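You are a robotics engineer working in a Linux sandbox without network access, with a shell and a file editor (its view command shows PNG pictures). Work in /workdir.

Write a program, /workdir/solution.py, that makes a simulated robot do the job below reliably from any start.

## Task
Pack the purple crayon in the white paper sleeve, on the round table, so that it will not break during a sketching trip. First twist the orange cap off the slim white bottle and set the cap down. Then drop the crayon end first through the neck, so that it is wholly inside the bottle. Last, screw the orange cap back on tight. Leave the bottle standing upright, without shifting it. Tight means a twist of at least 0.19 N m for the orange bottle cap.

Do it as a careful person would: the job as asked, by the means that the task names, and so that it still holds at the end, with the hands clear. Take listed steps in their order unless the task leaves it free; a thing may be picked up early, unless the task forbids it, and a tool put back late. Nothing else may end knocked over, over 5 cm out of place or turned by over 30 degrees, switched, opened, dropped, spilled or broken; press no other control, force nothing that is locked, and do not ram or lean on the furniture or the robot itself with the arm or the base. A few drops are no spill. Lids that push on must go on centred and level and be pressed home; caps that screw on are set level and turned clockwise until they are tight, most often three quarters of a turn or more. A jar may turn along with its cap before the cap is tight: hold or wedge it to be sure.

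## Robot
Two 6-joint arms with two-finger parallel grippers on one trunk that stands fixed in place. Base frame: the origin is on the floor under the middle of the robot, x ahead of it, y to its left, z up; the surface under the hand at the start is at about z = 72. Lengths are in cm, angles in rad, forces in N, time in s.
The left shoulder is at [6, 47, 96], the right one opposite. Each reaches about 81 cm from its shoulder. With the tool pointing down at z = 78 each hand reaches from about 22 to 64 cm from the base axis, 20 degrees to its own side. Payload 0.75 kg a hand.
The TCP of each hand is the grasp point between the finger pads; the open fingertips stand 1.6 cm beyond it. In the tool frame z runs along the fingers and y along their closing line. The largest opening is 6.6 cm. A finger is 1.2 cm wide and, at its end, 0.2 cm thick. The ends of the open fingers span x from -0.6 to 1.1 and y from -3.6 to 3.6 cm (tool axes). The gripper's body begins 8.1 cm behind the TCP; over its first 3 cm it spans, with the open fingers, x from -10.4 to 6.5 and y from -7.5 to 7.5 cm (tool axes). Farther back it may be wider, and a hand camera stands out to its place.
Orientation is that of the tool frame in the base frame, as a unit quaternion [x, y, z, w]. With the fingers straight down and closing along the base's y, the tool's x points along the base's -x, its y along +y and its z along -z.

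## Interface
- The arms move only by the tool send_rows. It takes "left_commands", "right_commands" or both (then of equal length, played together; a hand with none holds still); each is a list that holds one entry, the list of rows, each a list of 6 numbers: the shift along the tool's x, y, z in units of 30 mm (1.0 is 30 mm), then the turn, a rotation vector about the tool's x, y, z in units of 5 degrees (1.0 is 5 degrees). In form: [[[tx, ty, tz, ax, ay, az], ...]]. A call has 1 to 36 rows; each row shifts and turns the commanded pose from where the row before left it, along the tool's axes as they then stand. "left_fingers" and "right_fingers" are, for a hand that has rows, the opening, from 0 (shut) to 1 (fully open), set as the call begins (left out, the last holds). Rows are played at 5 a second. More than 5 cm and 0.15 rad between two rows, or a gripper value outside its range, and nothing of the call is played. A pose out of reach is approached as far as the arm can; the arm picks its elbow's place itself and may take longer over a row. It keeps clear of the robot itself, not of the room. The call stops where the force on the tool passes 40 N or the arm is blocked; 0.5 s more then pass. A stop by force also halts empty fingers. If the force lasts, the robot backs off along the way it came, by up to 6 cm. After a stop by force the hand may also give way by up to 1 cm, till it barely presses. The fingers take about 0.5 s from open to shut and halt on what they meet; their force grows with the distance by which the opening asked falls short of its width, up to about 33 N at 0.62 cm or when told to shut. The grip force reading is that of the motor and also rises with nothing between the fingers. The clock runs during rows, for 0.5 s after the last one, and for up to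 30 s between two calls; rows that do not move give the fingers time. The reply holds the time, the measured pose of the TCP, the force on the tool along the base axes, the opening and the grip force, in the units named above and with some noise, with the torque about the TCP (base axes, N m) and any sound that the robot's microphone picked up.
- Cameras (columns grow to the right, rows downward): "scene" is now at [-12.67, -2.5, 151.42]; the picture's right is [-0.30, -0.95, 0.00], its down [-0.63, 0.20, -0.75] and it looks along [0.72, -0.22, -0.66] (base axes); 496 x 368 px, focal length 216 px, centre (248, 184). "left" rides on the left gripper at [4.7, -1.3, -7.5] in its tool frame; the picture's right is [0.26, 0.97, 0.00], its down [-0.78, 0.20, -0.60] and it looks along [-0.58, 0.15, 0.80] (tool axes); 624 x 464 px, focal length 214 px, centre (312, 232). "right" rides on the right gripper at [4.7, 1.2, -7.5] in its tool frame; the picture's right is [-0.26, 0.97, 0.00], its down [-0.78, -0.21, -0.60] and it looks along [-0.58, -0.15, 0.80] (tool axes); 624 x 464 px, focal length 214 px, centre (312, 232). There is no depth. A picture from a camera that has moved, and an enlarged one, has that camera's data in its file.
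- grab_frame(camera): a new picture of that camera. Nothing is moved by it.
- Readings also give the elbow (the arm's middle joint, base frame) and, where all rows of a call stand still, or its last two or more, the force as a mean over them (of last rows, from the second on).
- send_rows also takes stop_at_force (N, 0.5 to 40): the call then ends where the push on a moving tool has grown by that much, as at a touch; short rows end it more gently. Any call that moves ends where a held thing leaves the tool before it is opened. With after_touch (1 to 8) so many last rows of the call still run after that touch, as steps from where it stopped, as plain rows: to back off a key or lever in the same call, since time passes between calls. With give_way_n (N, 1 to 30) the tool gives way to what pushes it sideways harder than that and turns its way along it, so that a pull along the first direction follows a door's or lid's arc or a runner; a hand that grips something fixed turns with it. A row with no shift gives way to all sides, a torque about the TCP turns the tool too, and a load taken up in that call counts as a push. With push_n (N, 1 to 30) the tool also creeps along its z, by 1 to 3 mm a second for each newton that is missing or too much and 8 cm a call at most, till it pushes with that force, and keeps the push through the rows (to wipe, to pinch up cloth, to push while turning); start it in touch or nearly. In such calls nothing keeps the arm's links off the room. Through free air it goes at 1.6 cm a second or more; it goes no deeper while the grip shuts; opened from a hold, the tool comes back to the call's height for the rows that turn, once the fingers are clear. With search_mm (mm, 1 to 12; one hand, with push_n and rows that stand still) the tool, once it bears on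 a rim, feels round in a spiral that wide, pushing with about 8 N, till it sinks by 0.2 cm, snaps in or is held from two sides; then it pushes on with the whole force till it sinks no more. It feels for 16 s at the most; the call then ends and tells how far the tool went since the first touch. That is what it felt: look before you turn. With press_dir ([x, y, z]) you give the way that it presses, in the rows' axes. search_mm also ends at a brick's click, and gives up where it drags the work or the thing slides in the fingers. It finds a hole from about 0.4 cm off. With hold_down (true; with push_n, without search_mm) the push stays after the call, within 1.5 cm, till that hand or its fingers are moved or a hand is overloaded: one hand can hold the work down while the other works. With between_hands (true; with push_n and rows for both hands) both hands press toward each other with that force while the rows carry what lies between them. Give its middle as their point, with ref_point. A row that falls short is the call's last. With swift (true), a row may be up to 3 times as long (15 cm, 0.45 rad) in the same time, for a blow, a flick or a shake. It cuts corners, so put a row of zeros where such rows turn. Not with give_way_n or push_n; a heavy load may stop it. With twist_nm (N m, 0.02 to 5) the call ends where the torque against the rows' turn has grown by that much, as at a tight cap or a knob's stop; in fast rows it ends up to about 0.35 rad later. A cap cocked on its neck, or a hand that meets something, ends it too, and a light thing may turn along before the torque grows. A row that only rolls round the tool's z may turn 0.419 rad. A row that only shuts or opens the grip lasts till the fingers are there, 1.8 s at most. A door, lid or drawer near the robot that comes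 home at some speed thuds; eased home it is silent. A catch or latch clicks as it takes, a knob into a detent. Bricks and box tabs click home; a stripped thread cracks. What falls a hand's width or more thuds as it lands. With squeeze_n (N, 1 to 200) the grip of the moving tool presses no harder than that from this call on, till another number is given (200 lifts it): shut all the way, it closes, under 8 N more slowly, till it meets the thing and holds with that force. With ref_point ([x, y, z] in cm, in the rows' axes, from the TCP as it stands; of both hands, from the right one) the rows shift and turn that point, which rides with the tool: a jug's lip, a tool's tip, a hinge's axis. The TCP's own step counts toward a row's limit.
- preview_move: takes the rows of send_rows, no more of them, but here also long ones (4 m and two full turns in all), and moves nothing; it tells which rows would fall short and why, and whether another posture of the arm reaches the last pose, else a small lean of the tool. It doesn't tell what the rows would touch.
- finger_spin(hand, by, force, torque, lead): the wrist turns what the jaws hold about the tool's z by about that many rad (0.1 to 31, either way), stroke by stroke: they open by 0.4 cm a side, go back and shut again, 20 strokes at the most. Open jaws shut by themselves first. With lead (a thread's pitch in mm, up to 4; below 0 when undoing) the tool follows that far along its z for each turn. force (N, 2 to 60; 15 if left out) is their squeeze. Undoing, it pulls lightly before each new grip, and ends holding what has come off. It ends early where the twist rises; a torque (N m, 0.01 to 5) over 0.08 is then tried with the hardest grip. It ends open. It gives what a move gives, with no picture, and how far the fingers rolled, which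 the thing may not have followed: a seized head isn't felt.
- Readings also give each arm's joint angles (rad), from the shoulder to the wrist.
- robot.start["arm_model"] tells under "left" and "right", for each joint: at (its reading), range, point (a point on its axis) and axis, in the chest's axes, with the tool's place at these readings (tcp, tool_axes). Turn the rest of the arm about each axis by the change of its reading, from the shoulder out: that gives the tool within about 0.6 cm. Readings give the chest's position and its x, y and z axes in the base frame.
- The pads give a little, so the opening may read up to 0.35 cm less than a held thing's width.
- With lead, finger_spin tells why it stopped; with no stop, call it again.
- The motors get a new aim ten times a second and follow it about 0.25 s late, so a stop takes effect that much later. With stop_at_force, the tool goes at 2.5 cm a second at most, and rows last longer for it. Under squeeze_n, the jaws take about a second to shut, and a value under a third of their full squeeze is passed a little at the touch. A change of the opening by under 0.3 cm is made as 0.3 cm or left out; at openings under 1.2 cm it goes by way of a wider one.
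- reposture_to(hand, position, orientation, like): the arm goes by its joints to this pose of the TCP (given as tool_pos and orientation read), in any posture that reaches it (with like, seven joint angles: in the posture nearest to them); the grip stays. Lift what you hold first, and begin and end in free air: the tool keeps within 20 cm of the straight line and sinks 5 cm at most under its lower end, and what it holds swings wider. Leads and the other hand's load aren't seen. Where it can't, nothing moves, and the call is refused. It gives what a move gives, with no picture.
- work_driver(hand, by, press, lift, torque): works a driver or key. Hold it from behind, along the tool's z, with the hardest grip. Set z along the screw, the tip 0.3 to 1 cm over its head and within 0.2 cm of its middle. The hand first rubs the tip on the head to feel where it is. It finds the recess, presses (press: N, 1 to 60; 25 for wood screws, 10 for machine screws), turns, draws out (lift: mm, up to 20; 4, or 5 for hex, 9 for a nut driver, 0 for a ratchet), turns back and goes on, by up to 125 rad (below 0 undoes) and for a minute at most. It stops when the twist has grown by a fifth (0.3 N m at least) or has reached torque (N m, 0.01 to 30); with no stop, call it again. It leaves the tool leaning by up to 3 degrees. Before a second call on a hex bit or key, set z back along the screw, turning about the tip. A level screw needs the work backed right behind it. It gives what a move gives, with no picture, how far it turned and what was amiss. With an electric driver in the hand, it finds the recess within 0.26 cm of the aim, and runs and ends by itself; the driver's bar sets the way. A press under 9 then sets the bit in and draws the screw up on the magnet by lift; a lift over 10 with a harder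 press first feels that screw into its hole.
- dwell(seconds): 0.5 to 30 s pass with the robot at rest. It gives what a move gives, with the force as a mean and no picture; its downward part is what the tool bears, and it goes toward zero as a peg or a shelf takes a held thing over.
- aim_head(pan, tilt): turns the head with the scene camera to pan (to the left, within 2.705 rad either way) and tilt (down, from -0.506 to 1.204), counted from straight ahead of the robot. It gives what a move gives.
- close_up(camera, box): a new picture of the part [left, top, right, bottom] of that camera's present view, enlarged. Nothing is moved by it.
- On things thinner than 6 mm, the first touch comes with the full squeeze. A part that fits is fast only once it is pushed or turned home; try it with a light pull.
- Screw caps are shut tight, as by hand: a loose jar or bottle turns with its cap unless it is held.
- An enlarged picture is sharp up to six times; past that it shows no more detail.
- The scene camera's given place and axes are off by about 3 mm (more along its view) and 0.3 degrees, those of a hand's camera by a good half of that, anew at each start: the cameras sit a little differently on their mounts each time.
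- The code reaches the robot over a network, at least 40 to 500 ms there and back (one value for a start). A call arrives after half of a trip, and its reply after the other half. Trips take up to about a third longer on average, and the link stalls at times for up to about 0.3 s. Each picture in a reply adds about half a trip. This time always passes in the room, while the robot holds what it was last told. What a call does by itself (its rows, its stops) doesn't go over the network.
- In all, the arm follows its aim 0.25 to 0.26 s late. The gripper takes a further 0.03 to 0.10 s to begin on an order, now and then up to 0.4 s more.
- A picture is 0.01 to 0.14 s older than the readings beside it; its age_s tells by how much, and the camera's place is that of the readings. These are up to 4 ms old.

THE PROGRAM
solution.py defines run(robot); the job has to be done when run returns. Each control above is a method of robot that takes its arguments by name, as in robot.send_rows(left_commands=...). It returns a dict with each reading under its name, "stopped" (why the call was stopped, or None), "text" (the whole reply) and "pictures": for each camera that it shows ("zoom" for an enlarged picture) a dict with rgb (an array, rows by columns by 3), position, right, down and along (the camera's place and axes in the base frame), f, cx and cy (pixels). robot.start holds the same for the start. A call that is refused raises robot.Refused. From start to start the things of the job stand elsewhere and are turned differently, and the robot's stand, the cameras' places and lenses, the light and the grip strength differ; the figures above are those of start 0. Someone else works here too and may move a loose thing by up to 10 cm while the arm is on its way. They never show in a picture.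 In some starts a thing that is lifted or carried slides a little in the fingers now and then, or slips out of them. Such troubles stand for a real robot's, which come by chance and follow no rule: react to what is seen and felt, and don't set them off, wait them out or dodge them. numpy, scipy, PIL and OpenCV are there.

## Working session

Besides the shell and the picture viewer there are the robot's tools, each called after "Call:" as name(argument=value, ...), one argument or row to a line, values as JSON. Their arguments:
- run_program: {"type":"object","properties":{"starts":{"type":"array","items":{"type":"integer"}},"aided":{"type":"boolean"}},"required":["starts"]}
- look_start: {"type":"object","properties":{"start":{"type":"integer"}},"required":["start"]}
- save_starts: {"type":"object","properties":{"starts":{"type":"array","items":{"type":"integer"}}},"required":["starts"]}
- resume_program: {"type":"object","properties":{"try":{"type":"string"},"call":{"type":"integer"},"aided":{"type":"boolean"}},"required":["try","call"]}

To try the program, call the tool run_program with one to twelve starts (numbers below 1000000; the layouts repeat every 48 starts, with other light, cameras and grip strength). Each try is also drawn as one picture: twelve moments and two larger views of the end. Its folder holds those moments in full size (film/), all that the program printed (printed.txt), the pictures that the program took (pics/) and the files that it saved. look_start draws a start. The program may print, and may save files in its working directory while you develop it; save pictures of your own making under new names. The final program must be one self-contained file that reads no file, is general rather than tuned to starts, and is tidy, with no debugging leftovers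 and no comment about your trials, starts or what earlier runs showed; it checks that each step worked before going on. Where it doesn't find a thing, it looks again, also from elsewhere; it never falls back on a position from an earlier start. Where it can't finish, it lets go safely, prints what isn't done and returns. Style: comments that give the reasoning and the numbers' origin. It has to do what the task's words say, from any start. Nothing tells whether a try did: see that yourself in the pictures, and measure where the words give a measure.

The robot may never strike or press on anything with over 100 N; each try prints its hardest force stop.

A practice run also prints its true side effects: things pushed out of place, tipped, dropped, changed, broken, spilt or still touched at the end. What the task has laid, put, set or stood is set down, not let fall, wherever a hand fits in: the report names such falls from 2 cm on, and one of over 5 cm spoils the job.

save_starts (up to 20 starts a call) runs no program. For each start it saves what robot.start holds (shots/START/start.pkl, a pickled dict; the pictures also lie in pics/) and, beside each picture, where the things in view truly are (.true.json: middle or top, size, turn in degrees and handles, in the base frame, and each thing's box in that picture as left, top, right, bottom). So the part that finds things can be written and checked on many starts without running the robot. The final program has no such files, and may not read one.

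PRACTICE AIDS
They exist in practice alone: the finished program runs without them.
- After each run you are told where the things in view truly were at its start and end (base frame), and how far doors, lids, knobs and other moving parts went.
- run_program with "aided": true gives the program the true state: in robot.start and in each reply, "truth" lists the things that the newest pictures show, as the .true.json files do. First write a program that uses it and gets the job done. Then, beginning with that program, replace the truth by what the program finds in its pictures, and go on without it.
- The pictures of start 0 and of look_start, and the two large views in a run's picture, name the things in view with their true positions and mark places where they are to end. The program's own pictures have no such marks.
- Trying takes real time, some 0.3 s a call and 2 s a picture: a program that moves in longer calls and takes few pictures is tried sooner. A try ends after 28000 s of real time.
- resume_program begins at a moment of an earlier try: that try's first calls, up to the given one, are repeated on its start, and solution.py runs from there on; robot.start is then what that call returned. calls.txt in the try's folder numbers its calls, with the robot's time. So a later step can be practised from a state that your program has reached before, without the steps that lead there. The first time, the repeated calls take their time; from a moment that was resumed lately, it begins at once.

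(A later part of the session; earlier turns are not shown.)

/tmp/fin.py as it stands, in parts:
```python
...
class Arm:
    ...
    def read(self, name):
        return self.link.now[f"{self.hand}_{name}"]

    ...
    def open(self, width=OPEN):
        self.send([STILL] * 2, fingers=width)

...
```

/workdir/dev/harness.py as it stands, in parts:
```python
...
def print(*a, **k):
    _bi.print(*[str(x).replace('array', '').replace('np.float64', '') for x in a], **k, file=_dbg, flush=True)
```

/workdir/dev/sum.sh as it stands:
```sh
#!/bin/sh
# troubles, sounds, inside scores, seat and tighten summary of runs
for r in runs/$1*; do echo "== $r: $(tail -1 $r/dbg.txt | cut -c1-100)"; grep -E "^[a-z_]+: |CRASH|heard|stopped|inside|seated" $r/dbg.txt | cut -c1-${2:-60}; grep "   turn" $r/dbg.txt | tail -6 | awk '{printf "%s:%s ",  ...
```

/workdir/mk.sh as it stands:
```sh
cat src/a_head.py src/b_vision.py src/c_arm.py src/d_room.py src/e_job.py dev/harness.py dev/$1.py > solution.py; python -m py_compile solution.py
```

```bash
    def carry(self, goal):
        """Move the bottle just clear of the table, and again if the head's camera sees it off the goal."""
        arm = min(self.arms, key=lambda arm: max(arm.span(self.foot), arm.span(goal)))

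        def bent(pitch):
            """How far the wrist keeps from straight, where it could not steer; -1 if it is near a stop."""
            ends = [arm.nearest(p, arm.pitched(p, pitch), WRIST_AHEAD, 0.15) for foot in (self.foot, goal)
                    for p in (foot + HOLD_HEIGHT * UP, foot + (HOLD_HEIGHT + 3) * UP - 8 * arm.outward(foot))]
            return min(-1 if q is None else min(-q[4], 0.6) for q in ends)

        self.hold(arm, max((25, 15, 35, 5, 45), key=bent))
        arm.rest = place, axes = arm.pose
        way = goal - self.foot
        for _ in range(3):
            arm.line(place + 1.5 * UP, step=0.7, free=False)
            place, axes = place + way, bend(arm.outward(place), arm.outward(place + way)) @ axes
            arm.line(place + 1.5 * UP, axes, 1.0, free=False)
            arm.check_grip(BOTTLE_WIDTH)
            arm.rest, self.foot = (place, axes), goal
            arm.lower(place, axes)
            seen = self.scene.find_near(self.shape, goal, 3)
            state(arm, 'carried'); tr(self.link)  # dbg
            if not seen or norm(seen.base - goal) < (0.3 if goal is self.home else 1.0):
                break
            (place, axes), way = arm.pose, goal - seen.base
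        arm.line(arm.pose[0], free=False)   # ease off, lest the bottle spring aside as it is let go
        arm.rest = None
        self.park(arm)
        self.find_bottle()

    def workable(self, foot, grasps, spare):
        """Whether the job can be done on a bottle that is brought there, with that much (cm) to spare."""
        turner, holder = self.roles(foot)
        top = foot + (ON_CAP + 2.6) * UP   # where the cap has just left the neck
        side = foot + HOLD_HEIGHT * UP + (0.3 + spare) * holder.outward(foot)
        if turner.chain.slack(top, turner.pitched(top, 90)) <= 1.5 + spare:
            return False
        if not holder.postures(side, holder.pitched(side, HOLD_PITCH)):
            return False
        if self.cap is not None:
            # the loose cap needs room for a hand, and must not be swept along on the way
            passing = spread(np.linspace(self.foot, foot, 20), self.cap)
            if norm(foot - self.cap) <= 8 + 4 * spare or passing <= min(3, spread(self.foot[None], self.cap) - 0.1):
                return False
        return self.packed or any(spread(grasp.hull, foot) > 2.2 + spare for grasp in grasps)

    def prepare(self):
        """Clear the hands, find the things and see that they can be worked on; give the crayon's grasps."""
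        self.clear()
        self.find_bottle()
        for _ in range(6):
            self.take_stock()
            grasps = [] if self.packed else self.grasps()
            roomy = [grasp for grasp in grasps if grasp.gap > 2]
            if not self.packed and not roomy and self.draw_in():
                continue
            grasps = roomy or grasps
            if not self.packed and not grasps:
                raise Trouble("no hand can get at the crayon")
            if not self.workable(self.foot, grasps, 0):
                places = around(self.foot, 25, 1.0)
                far = norm(places - self.foot, axis=1)
                free = self.scene.room_at(places) > np.minimum(4, far - 3.5)   # the bottle hides cloth itself
                goal = next((p for p in places[free][np.argsort(far[free])] if self.workable(p, grasps, 1.5)), None)
                if goal is None:
                    break
                self.carry(goal)
            elif all(len(arm.sightings) >= 4 for arm in self.arms):
                return grasps
            for arm in self.roles(self.foot):   # this takes a while, so the things are sought anew after it
                self.calibrate(arm)
        raise Trouble("the bottle is not where both hands reach it")

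    def put_back(self):
        """Stand the bottle where it stood, as nearly as the soft arms can."""
        self.clear()
        self.find_bottle()
        if norm(self.foot - self.home) > 0.6:
            self.carry(self.home)
        tr(self.link)  # dbg
        if norm(self.foot - self.home) > 0.6:
            raise Trouble("the bottle is not yet in its place")

    # --- the cap

    def beside(self, points, holder=None):
        """How far these points are from the bottle, and from that hand once it holds the bottle."""
        if holder is None:
            return spread(points, self.foot)
        held = self.foot + HOLD_HEIGHT * UP
        hand = holder.hull(held, holder.pitched(held, HOLD_PITCH))
        return min(spread(points, self.foot), cdist(points, hand).min() - 1)

    def cap_spot(self, turner, holder):
        """A pose in which the turner sets the cap on bare cloth: near by, far from the edge and the crayon."""
        places = around(self.foot, 24, 1.5)
        cost = 0.15 * norm(places - self.scene.centre, axis=1) + 0.1 * norm(places - self.foot, axis=1)
        cost -= np.minimum(self.scene.room_at(places), 7)
        if not self.packed:
            cost -= 0.5 * np.minimum(norm(places - crayon_middle(self.crayon), axis=1), 18)
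        for place in places[np.argsort(cost)] + CAP_GRIP * UP:
            if 30 < turner.span(place) < 54 and norm(place - self.foot) > 12:   # pointing down, it reaches 57 cm
                axes = turner.over(place, UP, -STROKE)
                points = turner.hull(place, axes)
                if self.beside(points, holder) > 5 and min(self.scene.gap(points), off_trunk(points)) > 3:
                    self.cap = self.spot = place - CAP_GRIP * UP
                    return place, axes
        raise Trouble("there is no bare place for the cap")

    def grip_cap(self, arm, roll):
        """Take the cap on the held bottle from above, with the wrist's axis on the bottle's; give that axis."""
        base = self.foot
        place = base + (ON_CAP + 5.5) * UP - 2.5 * arm.outward(base)   # drawn in, as the reach shrinks with height
        self.go(arm, place, arm.over(place, UP, roll), WRIST_DOWN)
        for height, reach, within in ((ON_CAP + 1, 1.0, 0.4), (ON_CAP, 0.4, 0.15)):   # roughly, then finely
            seen = fit(arm.look(bottle_points(base)), base, UP, CAPPED, reach, (0.7, 0.7, 0.015), arm.hides)
            print('  see', seen and ((seen.base - base).round(2), np.degrees(seen.axis[:2]).round(1), seen.share.round(2)))  # dbg
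            if not seen or seen.share[0] < 0.4:
                raise Trouble(f"the {arm.hand} camera does not find the cap on the bottle")
            axis = seen.axis
            base = seen.base + ON_CAP * (axis - UP)   # the foot of an upright bottle with its cap at that place
            place = seen.base + height * axis
            arm.settle(place, arm.over(place, axis, roll), within)
        arm.grip(30, CAP_WIDTH)
        state(arm, 'cap'); tr(self.link)  # dbg
        return axis

    def regrip(self, arm, roll):
        """Let go of the cap, turn the wrist to this angle and take the cap again."""
        arm.open(4.5)
        arm.roll(roll - arm.joints[5], 0.4)
        arm.grip(30, CAP_WIDTH)

    def uncap(self):
        """Undo the cap by three strokes of the wrist (1.3 turns; its thread has 0.8), and set it down."""
        self.prepare()
        if self.shape is UNCAPPED:
            return
        turner, holder = self.roles(self.foot)
        spot = self.cap_spot(turner, holder)
        self.hold(holder, HOLD_PITCH)
        axis = self.grip_cap(turner, STROKE)
        # the tight cap takes nearly as much twist as the holder's grip bears: so slowly at first, and
        # with the bottle pressed on the table
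        turner.nudge(-axis)
        for _ in range(3):
            turner.roll(-0.2, 0.07)
        turner.nudge(axis)
        state(turner, 'broke'); tr(self.link, 1)  # dbg
        turner.roll(0.6 - 2 * STROKE, 0.25, rise=0.8 * THREAD)
        self.regrip(turner, 0)
        turner.roll(-STROKE, 0.25, rise=0.4 * THREAD)
        state(turner, 'undone'); tr(self.link, 1)  # dbg
        # straight up along the neck, slowly where the cap could still catch, then clear of it
        place, axes = turner.pose
        turner.line(place + 1.2 * axis, axes, 0.4, free=False)
        state(turner, 'lifted'); state(holder); tr(self.link, 1)  # dbg
        turner.rest, turner.load = spot, [np.array([0, 0, CAP_GRIP])]
        turner.line(place + 2.6 * axis, axes, 0.7, free=False)
        turner.line(place + 6 * axis - 3 * turner.outward(place), axes, free=False)
        turner.check_grip(CAP_WIDTH)
        self.set_down(turner)
        self.clear()
        self.find_bottle()
        tr(self.link)  # dbg
        if self.shape is not UNCAPPED:
            raise Trouble("the cap is still on the bottle")

    def pick_cap(self, arm, roll):
        """Take the loose cap from above, after a look from afar and one from near by."""
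        base = self.cap
        self.go(arm, base + 8 * UP, arm.over(base + 8 * UP, UP, roll), WRIST_DOWN)
        for height, within in ((3.0, 0.4), (CAP_GRIP, 0.15)):
            seen = locate(arm.look([base], 0.35), LOOSE_CAP, base, 3, 0.4, arm.hides)
            if not seen or norm(seen.base - self.cap) > 2:
                raise Trouble("the cap is not where it was")
            base = seen.base
            arm.settle(base + height * UP, arm.over(base + height * UP, UP, roll), within)
        arm.grip(30, CAP_WIDTH)
        state(arm, 'cap picked'); tr(self.link, 1)  # dbg
        arm.rest = place, axes = arm.pose
        arm.load = [axes.T @ (base - place)]
        arm.line(place + 6 * UP, free=False)

    def fetch_cap(self, turner, holder):
        """Hold the bottle and pick up the cap; where it has come to lie badly for that, move it first."""
        def hull(roll):
            places = self.cap + np.outer([CAP_GRIP, CAP_GRIP + 6], UP)
            return np.vstack([turner.hull(place, turner.over(place, UP, roll)) for place in places])

        def room(roll):
            points = hull(roll)
            return min(self.beside(points), self.scene.gap(points), off_trunk(points))

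        if self.spot is None or norm(self.cap - self.spot) > 2.5 or self.beside(hull(-STROKE), holder) < 2.5:
            self.pick_cap(turner, max(np.linspace(-STROKE, STROKE, 15), key=room))
            turner.rest = self.cap_spot(turner, holder)
            self.park(turner)
        self.hold(holder, HOLD_PITCH)
        self.pick_cap(turner, -STROKE)   # so that a whole stroke is left for screwing it on

    def seat_cap(self, arm):
        """Set the held cap over the neck. One picture shows both, so the arm's own errors drop out."""
        place = self.foot + (RIM + 3.5 + CAP_GRIP) * UP - 2 * arm.outward(self.foot)
        self.go(arm, place, arm.over(place, UP, -STROKE))
        base, axis = self.foot, UP
        # after a miss, aim a little nearer to the shoulder or farther off: that is what the camera judges worst
        misses, leads = 0, (-0.08, -0.2, 0.08, -0.08)

        def hidden(view, points):
            sight = view.between(points) - cap.base
            height = sight @ cap.axis
            in_cap = (np.abs(height - 1.2) < 1.3) & (np.sum(sight ** 2, -1) - height ** 2 < 1.65 ** 2)
            return in_cap.any(1) | arm.hides(view, points)

        for _ in range(12):
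            arm.check_grip(CAP_WIDTH)
            place, axes = arm.pose
            rim = place + axes @ arm.load[0]
            view = arm.look(np.vstack([rings(base, axis, [(0, BOTTLE_WIDTH / 2)], 8), rings(rim, UP, CAP, 8)]))
            cap = fit(view, rim, -axes[:, 2], LOOSE_CAP, 0.6, (0.3, 0.3, 0.02 + 0.02 * misses), arm.hides)
            body = cap and fit(view, base, axis, UNCAPPED, 0.6, (0.5, 0.2, 0.03), hidden)
            if not body or cap.share[0] < 0.4 or body.share[0] < 0.4:
                raise Trouble("the camera does not show cap and bottle")
            arm.load, base, axis = [axes.T @ (cap.base - place)], body.base, body.axis
            height = (cap.base - base) @ axis
            aim = base + leads[misses] * arm.outward(base)
            print('  seat', misses, arm.load[0].round(2), np.degrees((axes.T @ cap.axis)[:2]).round(1), 'off', (cap.base - aim - height * axis).round(2), round(height, 2), base.round(2), np.degrees(axis[:2]).round(1), cap.share.round(2), body.share.round(2)); tr(self.link)  # dbg
            axes = arm.over(base + (RIM + CAP_GRIP) * axis, axis, -STROKE)
            start = aim - axes @ arm.load[0]   # the TCP's place if the cap's edge were at the bottle's foot
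            if norm(cap.base - aim - height * axis) > 0.15 or height > RIM + 1.2:   # within the play, and near?
                arm.settle(start + (RIM + 0.6) * axis, axes, 0.12, 2, 1.0)
                continue
            for height in (RIM - 0.3, RIM - 0.8, CAP_SEAT + 0.2, CAP_SEAT - 0.3):
                if arm.sink(start + height * axis, axes):
                    break
            state(arm, 'seated %.2f' % ((arm.pose[0] - start) @ axis)); tr(self.link, 1)  # dbg
            if (arm.pose[0] - start) @ axis < RIM - 0.9:   # well below the rim: on the thread
                arm.rest, arm.load = None, []
                self.regrip(arm, -STROKE)   # let go once, so that the cap lies level
                return
            arm.line(start + (RIM + 0.6) * axis, axes, 0.7, free=False)
            misses += 1
            if misses == len(leads):
                break
        raise Trouble("the cap does not go over the neck")

    def tighten(self, arm):
        """Turn the cap clockwise; tell after how many rad it was tight, or None if it never was.

        Friction alone reads as 0.1 N m, so 0.38 is well over the 0.19 that is asked. A twist that
        stays over 0.28 will do too: the cap is then as tight as the grips can make it.
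        """
        turned, twists = 0.0, [0.0]
        while twists[-1] < 0.38 and np.sum(np.array(twists) > 0.28) < 5:
            if turned > 12:
                return None
            if arm.joints[5] > STROKE - 0.2:
                self.regrip(arm, -STROKE)
            step = 0.3 if twists[-1] < 0.15 else 0.08   # short steps once it bites, not to strip the thread
            arm.roll(step, 0.1, rise=-step * THREAD / 2 / np.pi)
            turned += step
            twists.append(arm.read("moment")[2])
            print('   turn %.2f twist %.2f z %.2f' % (turned, twists[-1], arm.pose[0][2]), arm.read('contact_force'))  # dbg
        tr(self.link, 1)  # dbg
        arm.roll(-0.05, 0.1)   # unwind the soft wrist, lest it spring on as the fingers open
        return turned

    def recap(self):
        """Put the cap on, unless it is on already, and screw it tight."""
        self.prepare()
        turner, holder = self.roles(self.foot)
        fresh = self.shape is UNCAPPED
        if fresh:
            self.fetch_cap(turner, holder)
            self.seat_cap(turner)
        else:
            self.hold(holder, HOLD_PITCH)
            self.grip_cap(turner, -STROKE)
        turned = self.tighten(turner)
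        # the thread takes three quarters of a turn (4.7 rad): a cap that is tight much sooner is cocked
        if turned is None or fresh and turned < 3.3:
            self.uncap()
            raise Trouble("the cap has not run down its thread")
        self.clear()
        self.find_bottle()
        tr(self.link)  # dbg
        if self.shape is not CAPPED:
            raise Trouble("the cap is not on the bottle")

    # --- the crayon

    def grasps(self, tilts=(30, 22, 14, 6), leans=(0, 5, -5, 10, -10), offsets=(1, 0, 2), skews=(0,)):
        """The ways in which a hand can take the crayon, the best first.

        Best is a grip 1 cm behind the middle, with the fingers tilted by some 24 degrees toward the
        end that goes first: with the crayon upright, the hand then slopes down to it, clear of the bottle.
        """
        found, middle = [], crayon_middle(self.crayon)
        for arm, end, tilt, lean, offset, skew in product(self.arms, (1, -1), tilts, leans, offsets, skews):
            lead, a = about_z(np.radians(skew)) @ (end * self.crayon.axis), np.radians(tilt)
            axes = turn(lead * np.radians(lean)) @ frame(lead * np.sin(a) - UP * np.cos(a), lead)
            # the fingers' ends span x from -0.6 to 1.1; their lower corner is to touch the table
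            corner = TIP + max(0.6 * np.tan(a), -1.1 * np.tan(a))
            place = (middle - np.sign(tilt) * offset * end * self.crayon.axis
                     - (corner - CRAYON_RADIUS / np.cos(a)) * axes[:, 2])
            low = arm.nearest(place, axes, WRIST_DOWN, 0.1)
            high = None if low is None else arm.nearest(place + 8 * UP, axes, low, 0.07)
            # on the way down the wrist must be neither straight nor flip, and the elbow not be stretched
            if (high is None or min(abs(low[4]), abs(high[4])) <= 0.3 or np.abs(high - low).max() >= 0.9
                    or arm.chain.slack(place - UP, axes) <= 0.7):
                continue
            points = arm.hull(place, axes)
            gap = self.scene.gap(points)
            if off_trunk(points) > 2 and gap > 1.1:   # the map's cells are 1 cm apart
                cost = (abs(abs(tilt) - 24) / 16 + abs(offset - 1) / 2 + abs(lean) / 5 + (skew / 20) ** 2
                        + (end < 0) / 3 + (tilt < 0) / 2 + 1.5 * max(3.5 - gap, 0) ** 2
                        + 0.6 * self.tried.count((arm, end)))
                found.append(Grasp(cost, arm, place, axes, points, gap, tilt, end, skew))
        return sorted(found, key=lambda grasp: grasp.cost)

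    def grip_crayon(self, grasp):
        """Come down on the crayon, with two looks on the way, and take it; give its pose."""
        arm, crayon, place, axes = grasp.arm, self.crayon, grasp.place, grasp.axes
        self.tried.append((arm, grasp.end))
        askew = np.tan(np.radians(abs(grasp.skew)))   # a crayon that lies askew needs a wider opening
        self.go(arm, place + (8 * UP if grasp.tilt > 0 else 4 * UP - 5 * axes[:, 2]), axes, WRIST_DOWN)
        for height in (3.0, 1.0):
            view = arm.look(crayon_ends(crayon.base, crayon.axis), 0.15)
            seen = locate(view, CRAYON, crayon_middle(crayon), 6, 0.4, arm.hides)
            if not seen or norm(seen.base - crayon.base) > 2 or degrees_between(seen.axis, crayon.axis) > 8:
                raise Trouble("the crayon is not where it was")
            spin = bend(crayon.axis, seen.axis)
            crayon, place, axes = seen, seen.base + spin @ (place - crayon.base), spin @ axes
            if height == 1.0:
                arm.open(2.4 + 2 * askew)   # narrow, so that both fingertips reach the table though the hand leans
            arm.settle(place + height * UP, axes, 0.3)
        arm.lower(place, axes)
        arm.grip(10, 2 * CRAYON_RADIUS, 0.25 + askew)   # gently: it is wax
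        state(arm, 'crayon'); tr(self.link, 1)  # dbg
        return crayon

    def draw_in(self):
        """Slide a crayon that lies too far out or too near something into the open; tell whether that could be.

        Any grip will do for this, also one that is too flat or too askew to pack it with.
        """
        inward = 8 * unit((OPEN_SPOT - crayon_middle(self.crayon)) * [1, 1, 0])
        grasps = self.grasps((36, -42), (0, 8, -8), (2.5, 1), (0, 20, -20, 40, -40, 55, -55))
        for grasp, veer in product(grasps, (0, 0.8, -0.8)):
            arm, way = grasp.arm, about_z(veer) @ inward
            points = grasp.hull + way
            room = min(spread(np.vstack([grasp.hull, points]), self.foot), self.scene.gap(points), off_trunk(points))
            if (room > 2.2 and (self.cap is None or norm(grasp.place + way - self.cap) > 11)
                    and all(arm.postures(grasp.place + way + height * UP, grasp.axes, 0.07) for height in (-1, 5))):
                print('draw in', arm.hand, grasp.cost, grasp.tilt, grasp.skew, grasp.gap, way)  # dbg
                self.calibrate(arm)
                self.grip_crayon(grasp)
                arm.line(arm.pose[0] + way + 0.2 * UP, step=1.0, free=False)
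                self.park(arm)
                tr(self.link, 1)  # dbg
                return True
        return False

    def upright(self, arm, grasp, yaw, goal):
        """The tool's pose that has the crayon hang straight down with its lower end at the goal."""
        upper, lower = arm.load[::grasp.end]
        axes = about_z(np.radians(yaw)) @ arm.pitched(goal, grasp.tilt)
        axes = bend(axes @ (lower - upper), -UP) @ axes
        return goal - axes @ lower, axes

    def stands(self, watcher):
        """Two postures from which the camera sees the mouth, as far round from each other as the arm gets."""
        found = []
        for a in np.radians(np.arange(-45, 46, 7.5)):
            ways = (self.viewpoint(watcher, self.foot + (RIM + 3) * UP, far * np.cos(a), far * np.sin(a), height, 0, 1)
                    for far, height in ((20, 14), (24, 12), (16, 18)))
            found += [q for q in ways if q is not None][:1]
        if len(found) < 4:   # under 22 degrees apart, they would tell too little of depth
            raise Trouble(f"the {watcher.hand} camera has no room to look from two sides")
        return [found[0], found[-1]]

    def watch(self, watcher, arm):
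        """One look at the crayon over the bottle: the view, and the crayon's ends as far as it tells."""
        arm.check_grip(2 * CRAYON_RADIUS)
        place, axes = arm.pose
        ends, mouth = place + arm.load @ axes.T, self.foot + RIM * UP

        def hands(view, points):
            return arm.hides(view, points) | watcher.hides(view, points)

        def hands_or_neck(view, points):
            """Below the rim, only what is seen through the opening shows."""
            behind_wall = (points[:, 2] < mouth[2]) & (norm(view.meet(points, mouth) - mouth, axis=1) > 0.85)
            return hands(view, points) | behind_wall

        view = watcher.look([*ends, mouth - 6 * UP], 0.1)
        bottle = fit(view, self.foot, UP, UNCAPPED, 0.8, (0.3, 0.3, 0.015), hands)
        shift = bottle and mouth - bottle.base - RIM * bottle.axis
        print('  watch', bottle and (shift.round(2), bottle.share.round(2)))  # dbg
        if not bottle or bottle.share.mean() < 0.4 or norm(shift) > 1.5:
            raise Trouble(f"the {watcher.hand} camera does not make out the bottle's mouth")
        view.eye = view.eye + shift   # now the picture shows the mouth where it is taken to be
        seen = locate_held(view, ends, place, hands_or_neck)
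        if seen is None:
            raise Trouble("the crayon is not to be seen over the bottle")
        return view, view.meet(seen, ends[0], (view.eye - mouth) * [1, 1, 0])

    def gauge(self, watcher, arm, stands):
        """Measure the crayon's ends in depth too, by looks from both stands; the watcher is at the first."""
        first, line = self.watch(watcher, arm)
        stands.reverse()
        self.travel(watcher, stands[0])
        second, ends = self.watch(watcher, arm)
        ends = second.meet(ends, first.eye, np.cross(*(line - first.eye)))   # in the plane that the first look gave
        place, axes = arm.pose
        print('  in hand', np.round(arm.load, 2).tolist(), '->', ((ends - place) @ axes).round(2).tolist(), 'mid', (ends.mean(0) - self.foot - RIM * UP).round(2), 'lean', np.degrees(unit(ends[1] - ends[0])[:2]).round(1)); tr(self.link, 1)  # dbg
        arm.load = list((ends - place) @ axes)
        return ends

    def insert(self, grasp):
        """Stand the held crayon in the neck, under the eye of the other hand's camera."""
        arm, watcher, mouth = grasp.arm, self.other(grasp.arm), self.foot + RIM * UP

        def steers(yaw):
            """How far wrist and elbow keep from straight with the hand turned so; -1 if it does not reach."""
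            poses = [self.upright(arm, grasp, yaw, mouth + height * UP) for height in (4, -3)]
            joints = [arm.nearest(*pose, WRIST_AHEAD, 0.1) for pose in poses]
            return min(-1 if q is None else min(abs(q[4]), 0.35, q[2] - 0.3) for q in joints)

        yaw = max((0, 15, -15, 25, -25), key=steers)
        self.go(arm, *self.upright(arm, grasp, yaw, mouth + 4 * UP), WRIST_AHEAD)
        stands = self.stands(watcher)
        self.travel(watcher, stands[0])
        self.gauge(watcher, arm, stands)
        for _ in range(6):
            arm.settle(*self.upright(arm, grasp, yaw, mouth + 1.2 * UP))
            lower = self.gauge(watcher, arm, stands)[::grasp.end][1]
            if norm((lower - mouth)[:2]) > 0.25:   # half of the crayon's play in the neck
                continue
            self.touched = True
            if not arm.sink(*self.upright(arm, grasp, yaw, mouth - 1.5 * UP)):
                # nothing was felt, but it could have slid in the fingers or gone past the neck: look
                lower = self.watch(watcher, arm)[1][::grasp.end][1]
                print('  dipped', (lower - mouth).round(2)); tr(self.link, 1)  # dbg
                if lower[2] < mouth[2] - 0.6 and norm((lower - mouth)[:2]) < 0.8:
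                    break
            arm.line(arm.pose[0] + 2.5 * UP, step=0.7, free=False)
        else:
            raise Trouble("the crayon does not go into the neck")
        depth = np.clip((arm.pose[0] - lower)[2] - TIP - 1.2, 1.5, 3)   # as deep as leaves the fingers clear of the rim
        arm.line(*self.upright(arm, grasp, yaw, mouth - depth * UP), 0.7, free=False)
        state(arm, 'inserted'); tr(self.link, 1)  # dbg

    def look_in(self):
        """Look straight down the neck for the crayon; with the camera on the far side, the arm need not stretch."""
        arm, mouth = self.roles(self.foot)[0], self.foot + RIM * UP
        for roll in (2.6, -2.6, 1.5):
            q = self.viewpoint(arm, mouth, 0, 0, 16, roll, 1)
            if q is not None:
                self.travel(arm, q)
                arm.settle(*arm.forward(q), 0.3, 2)
                view = arm.look([mouth], 0.05)
                self.park(arm)
                return crayon_inside(view, self.foot)
        return False

    def pack(self):
        """Pick the crayon up, put its end in the neck and let it drop."""
        self.clear()
        self.find_bottle()
        if not self.scene.find(CRAYON, self.crayon.base) and self.look_in():
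            self.packed = True   # it has slipped from the fingers, but into the neck
            return
        grasps = [grasp for grasp in self.prepare() if spread(grasp.hull, self.foot) > 2.2]
        grasp = min(grasps, key=lambda grasp: grasp.cost - 0.5 * min(spread(grasp.hull, self.foot), 5))
        arm = grasp.arm
        print('grasp', arm.hand, grasp.cost, grasp.tilt, grasp.end, spread(grasp.hull, self.foot))  # dbg
        crayon = self.grip_crayon(grasp)
        arm.rest = place, axes = arm.pose
        # the closing fingers have centred it along y
        arm.load = list((crayon_ends(crayon.base, crayon.axis) - place) @ axes * [1, 0, 1])
        arm.line(place + 8 * UP, step=1.0, free=False)
        self.insert(grasp)
        arm.rest = None
        arm.open(3)
        self.packed = True
        self.clear()
        self.find_bottle()
        if not self.look_in():
            if self.scene.find(CRAYON):
                self.packed = False
                raise Trouble("the crayon has fallen beside the bottle")
            print("The crayon was let go in the neck and is not on the table, but it does not show in the bottle.")


def attempt(step, tries=5):
    """Do a step, and again if it goes wrong; tell whether it was done."""
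    for _ in range(tries):
        try:
            step()
            return True
        except Exception as trouble:   # of any kind, such as a fit that breaks down: the hands must still be cleared
            import traceback; isinstance(trouble, Trouble) or print('CRASH', traceback.format_exc())  # dbg
            print(f"{step.__name__}: {trouble}")
    return False


def run(robot):
    job = Job(robot)
    left = [(job.uncap, "take the cap off and set it down"), (job.pack, "drop the crayon in"),
            (job.recap, "screw the cap on tight")]
    while left and attempt(left[0][0]):
        print('== done', left[0][1])  # dbg
        left.pop(0)
    if job.home is not None and not attempt(job.put_back):
        left.append((job.put_back, "leave the bottle standing in its place"))
    if not attempt(job.clear):
        left.append((job.clear, "take the hands away"))
    print("Not done: " + "; ".join(name for _, name in left) if left else "Done.")
EOF
cat > final.sh <<'EOF'
cat src/a_head.py src/b_vision.py src/c_arm.py src/d_room.py src/e_job.py | grep -v '# dbg$' > ${1:-solution.py}; python -m py_compile ${1:-solution.py}
EOF
sh final.sh /tmp/fin.py; awk 'length>120{print FILENAME":"FNR": "length}' /tmp/fin.py; wc /tmp/fin.py; python -m pyflakes /tmp/fin.py 2>&1 | head; python -m pycodestyle --max-line-length=120 /tmp/fin.py 2>&1 | head -5
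cat > /tmp/rr.py <<'EOF'
import sys; sys.path.insert(0,'/workdir/dev')
from rerun import *
g=program()
for run in sys.argv[1:]:
    res,rb=rerun(run,g); print(run,res,len(rb.log),len(rb.all))
EOF
ls runs | tail -12; time python /tmp/rr.py 037_start57 040_start61
```

```text
 1559 10447 79149 /tmp/fin.py
python3.13: No module named pyflakes
python3.13: No module named pycodestyle
038_start123
038_start53
039_start123
039_start54
039_start61
040_start123
040_start61
041_start1
041_start11
041_start28
041_start5
041_start9
037_start57 finished 192 192
040_start61 diverges at 8: close_up vs reposture_to 8 215
real	0m9.073s
user	0m9.109s
sys	0m0.576s
```

```bash
cd /workdir; cat dev/drawin.py; time python /tmp/rr.py 037_start28 037_start31 037_start0 037_start50 037_start55 037_start59 038_start53 038_start123; cat > /tmp/unused.py <<'EOF'
import ast,sys,re,collections
src=open(sys.argv[1]).read(); t=ast.parse(src)
loads=collections.Counter(); defs={}
for n in ast.walk(t):
    if isinstance(n,ast.Name):
        if isinstance(n.ctx,ast.Load): loads[n.id]+=1
        else: defs.setdefault(n.id,n.lineno)
    elif isinstance(n,ast.Attribute):
        if isinstance(n.ctx,ast.Load): loads[n.attr]+=1
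        else: defs.setdefault(n.attr,n.lineno)
    elif isinstance(n,(ast.FunctionDef,ast.ClassDef)): defs.setdefault(n.name,n.lineno)
    elif isinstance(n,ast.alias): defs.setdefault(n.asname or n.name,0)
print('never used:',[(k,v) for k,v in defs.items() if not loads[k]])
import builtins
args={a.arg for n in ast.walk(t) if isinstance(n,ast.arguments) for a in n.args+n.kwonlyargs+([n.kwarg] if n.kwarg else [])}
exc={n.name for n in ast.walk(t) if isinstance(n,ast.ExceptHandler)}
print('undefined:',{n.id for n in ast.walk(t) if isinstance(n,ast.Name) and n.id not in defs and n.id not in args and n.id not in exc and not hasattr(builtins,n.id)})
for f in ast.walk(t):
    if isinstance(f,ast.FunctionDef):
        st={n.id for n in ast.walk(f) if isinstance(n,ast.Name) and isinstance(n.ctx,ast.Store)}|{a.arg for a in f.args.args}
        ld={n.id for n in ast.walk(f) if isinstance(n,ast.Name) and isinstance(n.ctx,ast.Load)}
        if st-ld-{'_','self'}: print(f.name, st-ld-{'_','self'})
EOF
python /tmp/unused.py /tmp/fin.py
```

```text
_grasps = Job.grasps; _done = [0]
def _g(self, *a, **k):
    if not a and not _done[0]:
        return []
    if a:
        found = _grasps(self, *a, **k)
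        _done[0] += 1
        return [g for g in found if abs(g.skew) >= 55 and g.tilt < 0] or [g for g in found if g.tilt < 0] or found
    return _grasps(self, *a, **k)
Job.grasps = _g
_run = run
def run(robot):
    robot=Rec(robot)
    try: _run(robot)
    finally: robot.save()
037_start28 finished 193 193
037_start31 finished 231 231
037_start0 finished 238 238
037_start50 finished 239 239
037_start55 finished 247 247
037_start59 finished 201 201
038_start53 diverges at 8: close_up vs reposture_to 8 223
038_start123 diverges at 8: close_up vs reposture_to 8 255
never used: [('run', 1549), ('__init__', 119), ('__call__', 442), ('_', 1540)]
undefined: set()
real	0m48.570s
user	0m48.630s
sys	0m2.362s
```

```bash
cd /workdir; cp -r src old/src_0610; sh mk.sh full
```

```text
(no output)
```

Call:
run_program(
  starts=[48,52],
  aided=true,
)

```text
start 48: the program ran to its end; ended at 416 s after 280 calls; force stops 0; side effects: none; picture: runs/042_start48/film.png
truly, at the start (base frame, cm): empty varnish bottle middle [54.2, -12.2, 79.5], turned -52.0 degrees; crayon middle [39.4, 1.5, 72.4], turned 23.0 degrees; orange bottle cap middle [54.2, -12.2, 86.6], turned -52.0 degrees; narrow white paintbrush middle [62.2, 11.1, 79.2], turned -157.0 degrees; white bottle cap middle [30.0, -40.0, 73.1], turned -135.0 degrees; wide orange flat paintbrush middle [65.4, 18.2, 83.9], turned -107.0 degrees; black round paintbrush middle [67.0, 8.5, 84.4], turned -153.0 degrees
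truly, at the end (base frame, cm): empty varnish bottle middle [54.4, -12.0, 79.5], turned -51.0 degrees; crayon middle [54.5, -12.0, 77.0], turned -167.0 degrees; white bottle cap middle [30.0, -40.0, 73.1], turned -135.0 degrees; water tub middle [39.8, -59.0, 78.2], turned -153.0 degrees; orange bottle cap middle [54.4, -12.0, 86.6], turned 164.0 degrees; paint tube middle [54.6, -48.5, 72.7], turned 130.0 degrees

start 52: the program ran to its end; ended at 259 s after 199 calls; force stops 0; side effects: none; picture: runs/042_start52/film.png
truly, at the start (base frame, cm): empty varnish bottle middle [38.8, -19.6, 79.5], turned 82.0 degrees; crayon middle [40.7, 4.8, 72.4], turned -97.0 degrees; orange bottle cap middle [38.8, -19.6, 86.6], turned 82.0 degrees; white bottle cap middle [30.0, -47.1, 73.1], turned -135.0 degrees; water tub middle [39.7, -66.0, 78.2], turned -153.0 degrees; narrow white paintbrush middle [62.2, 4.0, 79.2], turned -157.0 degrees; paint tube middle [54.6, -55.6, 72.7], turned 130.0 degrees; tube cap middle [58.2, -52.6, 73.1], turned 130.0 degrees; black round paintbrush middle [67.0, 1.4, 84.4], turned -153.0 degrees; wide orange flat paintbrush middle [65.4, 11.1, 83.9], turned -107.0 degrees; capped round paintbrush middle [68.4, 2.9, 85.7], turned -147.0 degrees; wide white paintbrush middle [65.2, 4.1, 79.3], turned -138.0 degrees; fine round paintbrush middle [67.3, 2.5, 83.2], turned -130.0 degrees; paint tube middle [56.2, -57.4, 72.7], turned 130.0 degrees; dark flat paintbrush middle [66.9, 9.7, 83.5], turned -115.0 degrees; tube cap middle [59.8, -54.3, 73.1], turned 130.0 degrees
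truly, at the end (base frame, cm): empty varnish bottle middle [39.1, -19.7, 79.5], turned 81.0 degrees; crayon middle [39.1, -19.6, 77.0], turned -92.0 degrees; orange bottle cap middle [39.1, -19.7, 86.6], turned -67.0 degrees; white bottle cap middle [30.0, -47.1, 73.1], turned -135.0 degrees; water tub middle [39.7, -66.0, 78.2], turned -153.0 degrees
truly, parts that move: charcoal box tray slides from 0 (shut) to 82 (open) mm: 0 at the start, 0 to 0 on the way, 0 at the end
```

```bash
cd /workdir; sh dev/sum.sh 042 70 | grep -v "heard: thud"; grep -l "push_n" dev/*.py; for f in $(grep -l "push_n\|finger_spin" dev/*.py); do echo "--- $f"; cat $f; done; ls runs | head -30
```

```text
== runs/042_start48: Done.
pack: the crayon is not where it was
    inside [0.73 0.98 1.   0.96 0.85]
#220 seated 13.58 right t 318.7 pos [34.04 -0.28 87.67] F [5.9, 9.9, 5
3.60:0.09 3.90:0.05 4.20:0.02 4.50:0.23 4.58:0.37 4.66:0.41 
== runs/042_start52: Done.
    inside [0.9  0.98 1.   1.   0.85]
#164 seated 13.55 right t 210.8 pos [ 39.05 -19.9   87.74] F [-8.7, -7
3.68:0.10 3.98:0.11 4.28:0.03 4.58:0.30 4.66:0.29 4.74:0.45 
dev/e15.py
--- dev/e15.py

def run(robot):
    robot=Rec(robot)
    try:
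        job=Job(robot); job.clear(); job.find_bottle(); job.scene.survey()
        turner,holder=job.roles(job.foot)
        job.calibrate(turner)
        base,axis=job.grip_cap(turner,STROKE)
        for push in (15,30):
            r=job.link('send_rows',**{turner.hand+'_commands':[[STILL]*5]},push_n=push)
            state(turner,'pushed %d'%push); tr(job.link,1)
            for i in range(4):
                r=job.link('send_rows',**{turner.hand+'_commands':[[[0,0,0,0,0,-0.8]]*3+[STILL]*2]},push_n=push)
                state(turner,'turn'); tr(job.link,1)
    except Trouble as t: print('TROUBLE',t)
    finally: robot.save()
--- dev/e3.py

CAPPED=[(BODY,pale),(CAP+[CAP_SEAT,0],orange)]
def see(arm,base,axis,parts,coarse=True):
    v=arm.look(rings(base,axis,np.vstack([p for p,_ in parts]),8),0.14 if coarse else 0.05)
    if coarse: base,axis=snap(v,base,axis,parts)
    r=fit(v,base,axis,parts)
    p,R=arm.pose
    print('see',arm.hand,r['base'],'top',r['base']+15.8*r['axis'],'tilt',np.degrees(r['axis'][:2]),np.array(r['share']),'in tool: foot',R.T@(r['base']-p),'axis',np.degrees(R.T@r['axis']))
    return r['base'],r['axis']
def run(robot):
    robot=Rec(robot); link=Link(robot)
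    try:
        T=truth(robot.start); b=np.array(T['empty varnish bottle']['centre']); b[2]=72
        L,R=Arm(link,'left'),Arm(link,'right')
        scene=View(robot.start['pictures']['scene'])
        Rr=R.pitched(b,90); R.swing(R.posture(b+[0,0,22],Rr,1.4)[0]); R.settle(b+[0,0,21],Rr)
        rb,ra=see(R,b,UP,CAPPED)
        Rl=L.pitched(b,10); v=L.outward(b)
        L.swing(L.posture(b+[0,0,20]-14*v,Rl,-0.8)[0])
        L.settle(b+[0,0,9]-7*v,Rl,within=0.3)
        lb,la=see(L,b,UP,CAPPED)
        for i in range(2):
            L.settle(lb+8*la,bend(UP,la)@Rl,step=1.0)
            lb,la=see(L,lb,la,CAPPED,i==0)
        L.send([[0.]*6]*6,fingers=0,squeeze_n=30); state(L,'held')
        lb,la=see(L,lb,la,CAPPED,False)
        rb,ra=see(R,rb,ra,CAPPED,False)
        for i in range(2):
            R.settle(rb+15.0*ra,bend(UP,ra)@Rr,step=1.0)
            rb,ra=see(R,rb,ra,CAPPED,False)
        close_up(link,'scene',scene,[b,b+[0,0,25]],0.03)
        state(R,'before')
        r=link('finger_spin',hand='right',by=-12.0,force=25,lead=-3); state(R,'spun'); state(L); print(truth(link.now) if 'truth' in link.now else '')
        close_up(link,'scene',scene,[b,b+[0,0,25]],0.03)
        L.look([lb+13*la,lb+17*la]); R.look([rb,rb+15*ra])
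    finally: robot.save()
003_start13
004_start13
005_start13
006_start13
007_start13
008_start13
009_start13
010_start17
010_start19
011_start19
012_start19
013_start0
013_start1
013_start11
013_start12
013_start15
013_start22
013_start23
013_start30
013_start32
013_start5
013_start6
013_start9
014_start0
015_start0
016_start13
016_start20
017_start13
018_start13
018_start20
```

```bash
cd /workdir; for r in 014_start0 015_start0; do echo == $r; ls runs/$r; cat runs/$r/dbg.txt runs/$r/printed.txt 2>/dev/null | tail -24 | cut -c1-220; done
```

```text
== 014_start0
calls.txt
film
film.png
log.pkl
notes.pkl
pics
printed.txt
solution.py
Traceback (most recent call last):
  File "solution.py", line 587, in run
    L.swing(L.nearest(p,ax,L.joints))
    ~~~~~~~^^^^^^^^^^^^^^^^^^^^^^^^^^
  File "solution.py", line 524, in swing
    reply = self.link("reposture_to", hand=self.hand, position=[float(v) for v in place],
  File "solution.py", line 307, in __call__
    raise Trouble(f"{name} was refused: {refusal}") from None
<run_path>.Trouble: reposture_to was refused: it found no way there; nothing moved
== 015_start0
calls.txt
film
film.png
log.pkl
notes.pkl
pics
printed.txt
solution.py
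```

```bash
cd /workdir; for f in $(grep -l "push_n=push" runs/*/solution.py); do r=$(dirname $f); echo == $r; cat $r/dbg.txt $r/printed.txt 2>/dev/null | tail -26 | cut -c1-230; done
```

```text
== runs/022_start13
  see 2 (([0.  , 0.01, 0.02]), ([ 0.1, -0.1, -0. ]), ([0.96, 0.89]))
    settle right [-0.02 -0.05  0.31] [ 0.14 -0.11  0.31]
  see 2 (([ 0.02, -0.  , -0.03]), ([-0., -0.,  0.]), ([0.91, 0.88]))
    settle right [-0.05 -0.02 -0.07] [0.08 0.09 0.05]
#26 cap right t 39.3 pos [ 41.68 -10.81  87.24] F [5.9, 5.8, 2.0] M [-0.21, 0.37, -0.01] w 2.93 32.6 q [0.778, 0.618, 0.0, 1.281, 0.031, 1.244, 2.798]
   truth [('empty ', [41.5, -10.8, 79.5], -142.0, 0), ('orange', [41.5, -10.8, 86.6], -142.0, 0), ('crayon', [48.8, 3.0, 72.4], -17.0, 0)]
#27 pushed 15 right t 41.2 pos [ 42.07 -10.25  87.21] F [9.7, 10.8, 19.1] M [-0.4, 0.52, 0.06] w 2.93 32.8 q [0.78, 0.616, 0.0, 1.286, 0.037, 1.204, 2.798]
   truth [('empty ', [41.8, -10.4, 79.5], -141.0, 2), ('orange', [41.9, -10.2, 86.6], -141.0, 2), ('crayon', [48.8, 3.0, 72.4], -17.0, 0)]
#29 turn right t 43.7 pos [ 42.13 -10.15  87.21] F [8.9, 9.2, 19.8] M [-0.3, 0.58, 0.01] w 2.93 32.8 q [0.78, 0.614, 0.0, 1.29, 0.037, 1.194, 2.595]
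   truth [('empty ', [42.0, -10.4, 79.5], -130.0, 2), ('orange', [42.0, -10.1, 86.6], -130.0, 2), ('crayon', [48.8, 3.0, 72.4], -17.0, 0)]
#31 turn right t 46.2 pos [ 42.13 -10.09  87.21] F [-0.5, -0.5, 15.0] M [0.31, -0.11, 0.02] w 2.93 32.5 q [0.78, 0.611, 0.0, 1.293, 0.038, 1.187, 2.381]
   truth [('empty ', [42.2, -10.3, 79.5], -118.0, 3), ('orange', [42.0, -10.0, 86.6], -118.0, 3), ('crayon', [48.8, 3.0, 72.4], -17.0, 0)]
#33 turn right t 48.6 pos [ 42.09 -10.    87.2 ] F [1.1, 0.7, 19.1] M [-0.18, 0.3, 0.02] w 2.93 33.1 q [0.782, 0.611, 0.0, 1.293, 0.04, 1.183, 2.171]
   truth [('empty ', [42.3, -10.2, 79.5], -106.0, 3), ('orange', [42.0, -9.9, 86.6], -106.0, 3), ('crayon', [48.8, 3.0, 72.4], -17.0, 0)]
#35 turn right t 51.1 pos [42.1  -9.93 87.22] F [0.7, 2.0, 18.5] M [0.06, -0.05, 0.0] w 2.93 33.2 q [0.782, 0.611, 0.0, 1.293, 0.044, 1.182, 1.96]
   truth [('empty ', [42.3, -10.0, 79.5], -94.0, 3), ('orange', [42.0, -9.8, 86.6], -94.0, 4), ('crayon', [48.8, 3.0, 72.4], -17.0, 0)]
#37 pushed 30 right t 53.6 pos [42.5  -9.66 87.12] F [4.2, 4.5, 33.7] M [-0.54, 0.8, 0.07] w 2.98 33.2 q [0.78, 0.611, 0.0, 1.3, 0.038, 1.148, 1.958]
   truth [('empty ', [42.6, -9.8, 79.5], -93.0, 3), ('orange', [42.4, -9.5, 86.6], -93.0, 3), ('crayon', [48.8, 3.0, 72.4], -17.0, 0)]
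#39 turn right t 56.1 pos [42.63 -9.46 87.07] F [3.3, 3.4, 35.6] M [-0.55, 0.57, 0.03] w 3.0 32.9 q [0.782, 0.611, 0.0, 1.302, 0.04, 1.133, 1.752]
   truth [('empty ', [42.8, -9.6, 79.5], -81.0, 3), ('orange', [42.5, -9.3, 86.6], -81.0, 3), ('crayon', [48.8, 3.0, 72.4], -17.0, 0)]
#41 turn right t 58.7 pos [42.84 -9.53 86.87] F [-0.6, -1.0, 35.2] M [-0.48, 0.53, -0.04] w 2.98 33.3 q [0.78, 0.611, 0.0, 1.309, 0.03, 1.119, 1.548]
   truth [('empty ', [43.0, -9.5, 79.5], -69.0, 2), ('orange', [42.8, -9.4, 86.6], -69.0, 2), ('crayon', [48.8, 3.0, 72.4], -17.0, 0)]
#43 turn right t 61.1 pos [43.   -9.41 86.8 ] F [-5.1, -4.1, 35.4] M [-0.2, 0.17, -0.07] w 2.98 33.6 q [0.778, 0.613, 0.0, 1.309, 0.035, 1.107, 1.333]
   truth [('empty ', [43.1, -9.3, 79.5], -56.0, 1), ('orange', [42.9, -9.3, 86.6], -56.0, 2), ('crayon', [48.8, 3.0, 72.4], -17.0, 0)]
#45 turn right t 63.6 pos [43.19 -9.29 86.74] F [-3.7, -4.4, 36.8] M [-0.02, -0.14, -0.12] w 2.98 33.0 q [0.778, 0.613, 0.0, 1.312, 0.031, 1.093, 1.127]
   truth [('empty ', [43.2, -9.2, 79.5], -44.0, 1), ('orange', [43.1, -9.2, 86.6], -44.0, 1), ('crayon', [48.8, 3.0, 72.4], -17.0, 0)]
== runs/022_start2
  see 2 (([0.13, 0.05, 0.08]), ([-0.1, -0. , -0. ]), ([0.93, 0.82]))
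    settle right [-0.05  0.04 -0.17] [-0.23  0.23 -0.03]
  see 2 (([-0.03, -0.03,  0.  ]), ([-0.,  0., -0.]), ([0.83, 0.78]))
    settle right [0.14 0.03 0.04] [-0.06 -0.01 -0.01]
#26 cap right t 31.7 pos [ 41.09 -22.72  87.45] F [-3.2, -1.7, 0.3] M [0.13, -0.38, 0.02] w 2.92 33.5 q [0.599, 0.377, 0.0, 1.689, 0.01, 1.065, 2.8]
   truth [('empty ', [41.5, -22.6, 79.5], 176.0, 0), ('orange', [41.5, -22.7, 86.6], 176.0, 0), ('crayon', [36.6, 10.5, 72.4], 81.0, 0)]
#27 pushed 15 right t 33.3 pos [ 41.72 -22.16  87.37] F [9.2, 5.7, 21.8] M [-0.4, 0.63, 0.05] w 2.92 32.6 q [0.599, 0.377, 0.0, 1.693, 0.016, 1.018, 2.8]
   truth [('empty ', [42.0, -22.2, 79.5], 176.0, 1), ('orange', [42.1, -22.0, 86.6], 176.0, 1), ('crayon', [36.6, 10.5, 72.4], 81.0, 0)]
#29 turn right t 35.2 pos [ 41.75 -22.11  87.37] F [8.4, 6.8, 19.9] M [-0.13, 0.51, -0.07] w 2.92 33.3 q [0.6, 0.377, 0.0, 1.695, 0.016, 1.012, 2.59]
   truth [('empty ', [42.2, -22.2, 79.5], -172.0, 1), ('orange', [42.2, -22.0, 86.6], -172.0, 1), ('crayon', [36.6, 10.5, 72.4], 81.0, 0)]
#31 turn right t 37.1 pos [ 41.74 -22.07  87.37] F [9.5, 6.8, 20.4] M [-0.14, 0.56, 0.01] w 2.92 32.9 q [0.6, 0.374, 0.0, 1.7, 0.017, 1.004, 2.382]
   truth [('empty ', [42.3, -22.2, 79.5], -160.0, 2), ('orange', [42.2, -22.0, 86.6], -160.0, 2), ('crayon', [36.6, 10.5, 72.4], 81.0, 0)]
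#33 turn right t 39.0 pos [ 41.71 -22.08  87.38] F [-0.2, -0.1, 20.0] M [-0.15, 0.6, -0.04] w 2.92 33.1 q [0.6, 0.374, 0.0, 1.7, 0.017, 1.005, 2.176]
   truth [('empty ', [42.4, -22.1, 79.5], -148.0, 2), ('orange', [42.2, -22.0, 86.6], -148.0, 2), ('crayon', [36.6, 10.5, 72.4], 81.0, 0)]
#35 turn right t 40.9 pos [ 41.69 -22.01  87.35] F [-1.3, 1.1, 19.3] M [0.16, 0.15, -0.03] w 2.92 33.2 q [0.602, 0.374, 0.0, 1.7, 0.017, 1.004, 1.969]
   truth [('empty ', [42.5, -22.0, 79.5], -136.0, 2), ('orange', [42.3, -21.9, 86.6], -136.0, 2), ('crayon', [36.6, 10.5, 72.4], 81.0, 0)]
#37 pushed 30 right t 42.8 pos [ 42.16 -21.74  87.23] F [-0.6, -0.2, 35.2] M [-0.44, 0.93, -0.04] w 2.96 33.4 q [0.602, 0.375, 0.0, 1.703, 0.016, 0.97, 1.967]
   truth [('empty ', [42.7, -21.8, 79.5], -136.0, 1), ('orange', [42.7, -21.6, 86.6], -136.0, 1), ('crayon', [36.6, 10.5, 72.4], 81.0, 0)]
#39 turn right t 44.7 pos [ 42.27 -21.65  87.19] F [-6.4, -3.2, 35.1] M [-0.16, 0.63, -0.08] w 2.99 32.9 q [0.6, 0.375, 0.0, 1.705, 0.017, 0.96, 1.759]
   truth [('empty ', [43.0, -21.7, 79.5], -124.0, 1), ('orange', [42.9, -21.6, 86.6], -124.0, 1), ('crayon', [36.6, 10.5, 72.4], 81.0, 0)]
#41 turn right t 46.6 pos [ 42.42 -21.63  87.14] F [-1.4, -2.4, 37.2] M [-0.21, 0.48, -0.11] w 2.99 33.0 q [0.6, 0.375, 0.0, 1.707, 0.014, 0.949, 1.548]
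   truth [('empty ', [43.2, -21.6, 79.5], -111.0, 1), ('orange', [43.1, -21.5, 86.6], -111.0, 1), ('crayon', [36.6, 10.5, 72.4], 81.0, 0)]
#43 turn right t 48.5 pos [ 42.44 -21.64  87.1 ] F [-1.3, -0.4, 38.7] M [-0.49, 0.71, -0.1] w 2.99 33.2 q [0.6, 0.377, 0.0, 1.709, 0.012, 0.948, 1.342]
   truth [('empty ', [43.3, -21.5, 79.5], -99.0, 1), ('orange', [43.1, -21.5, 86.6], -99.0, 1), ('crayon', [36.6, 10.5, 72.4], 81.0, 0)]
#45 turn right t 50.4 pos [ 42.53 -21.62  87.04] F [1.8, 2.0, 39.9] M [-0.56, 0.66, -0.14] w 2.99 33.0 q [0.599, 0.377, 0.0, 1.709, 0.014, 0.941, 1.126]
   truth [('empty ', [43.3, -21.4, 79.5], -86.0, 1), ('orange', [43.3, -21.5, 86.6], -86.0, 2), ('crayon', [36.6, 10.5, 72.4], 81.0, 0)]
```

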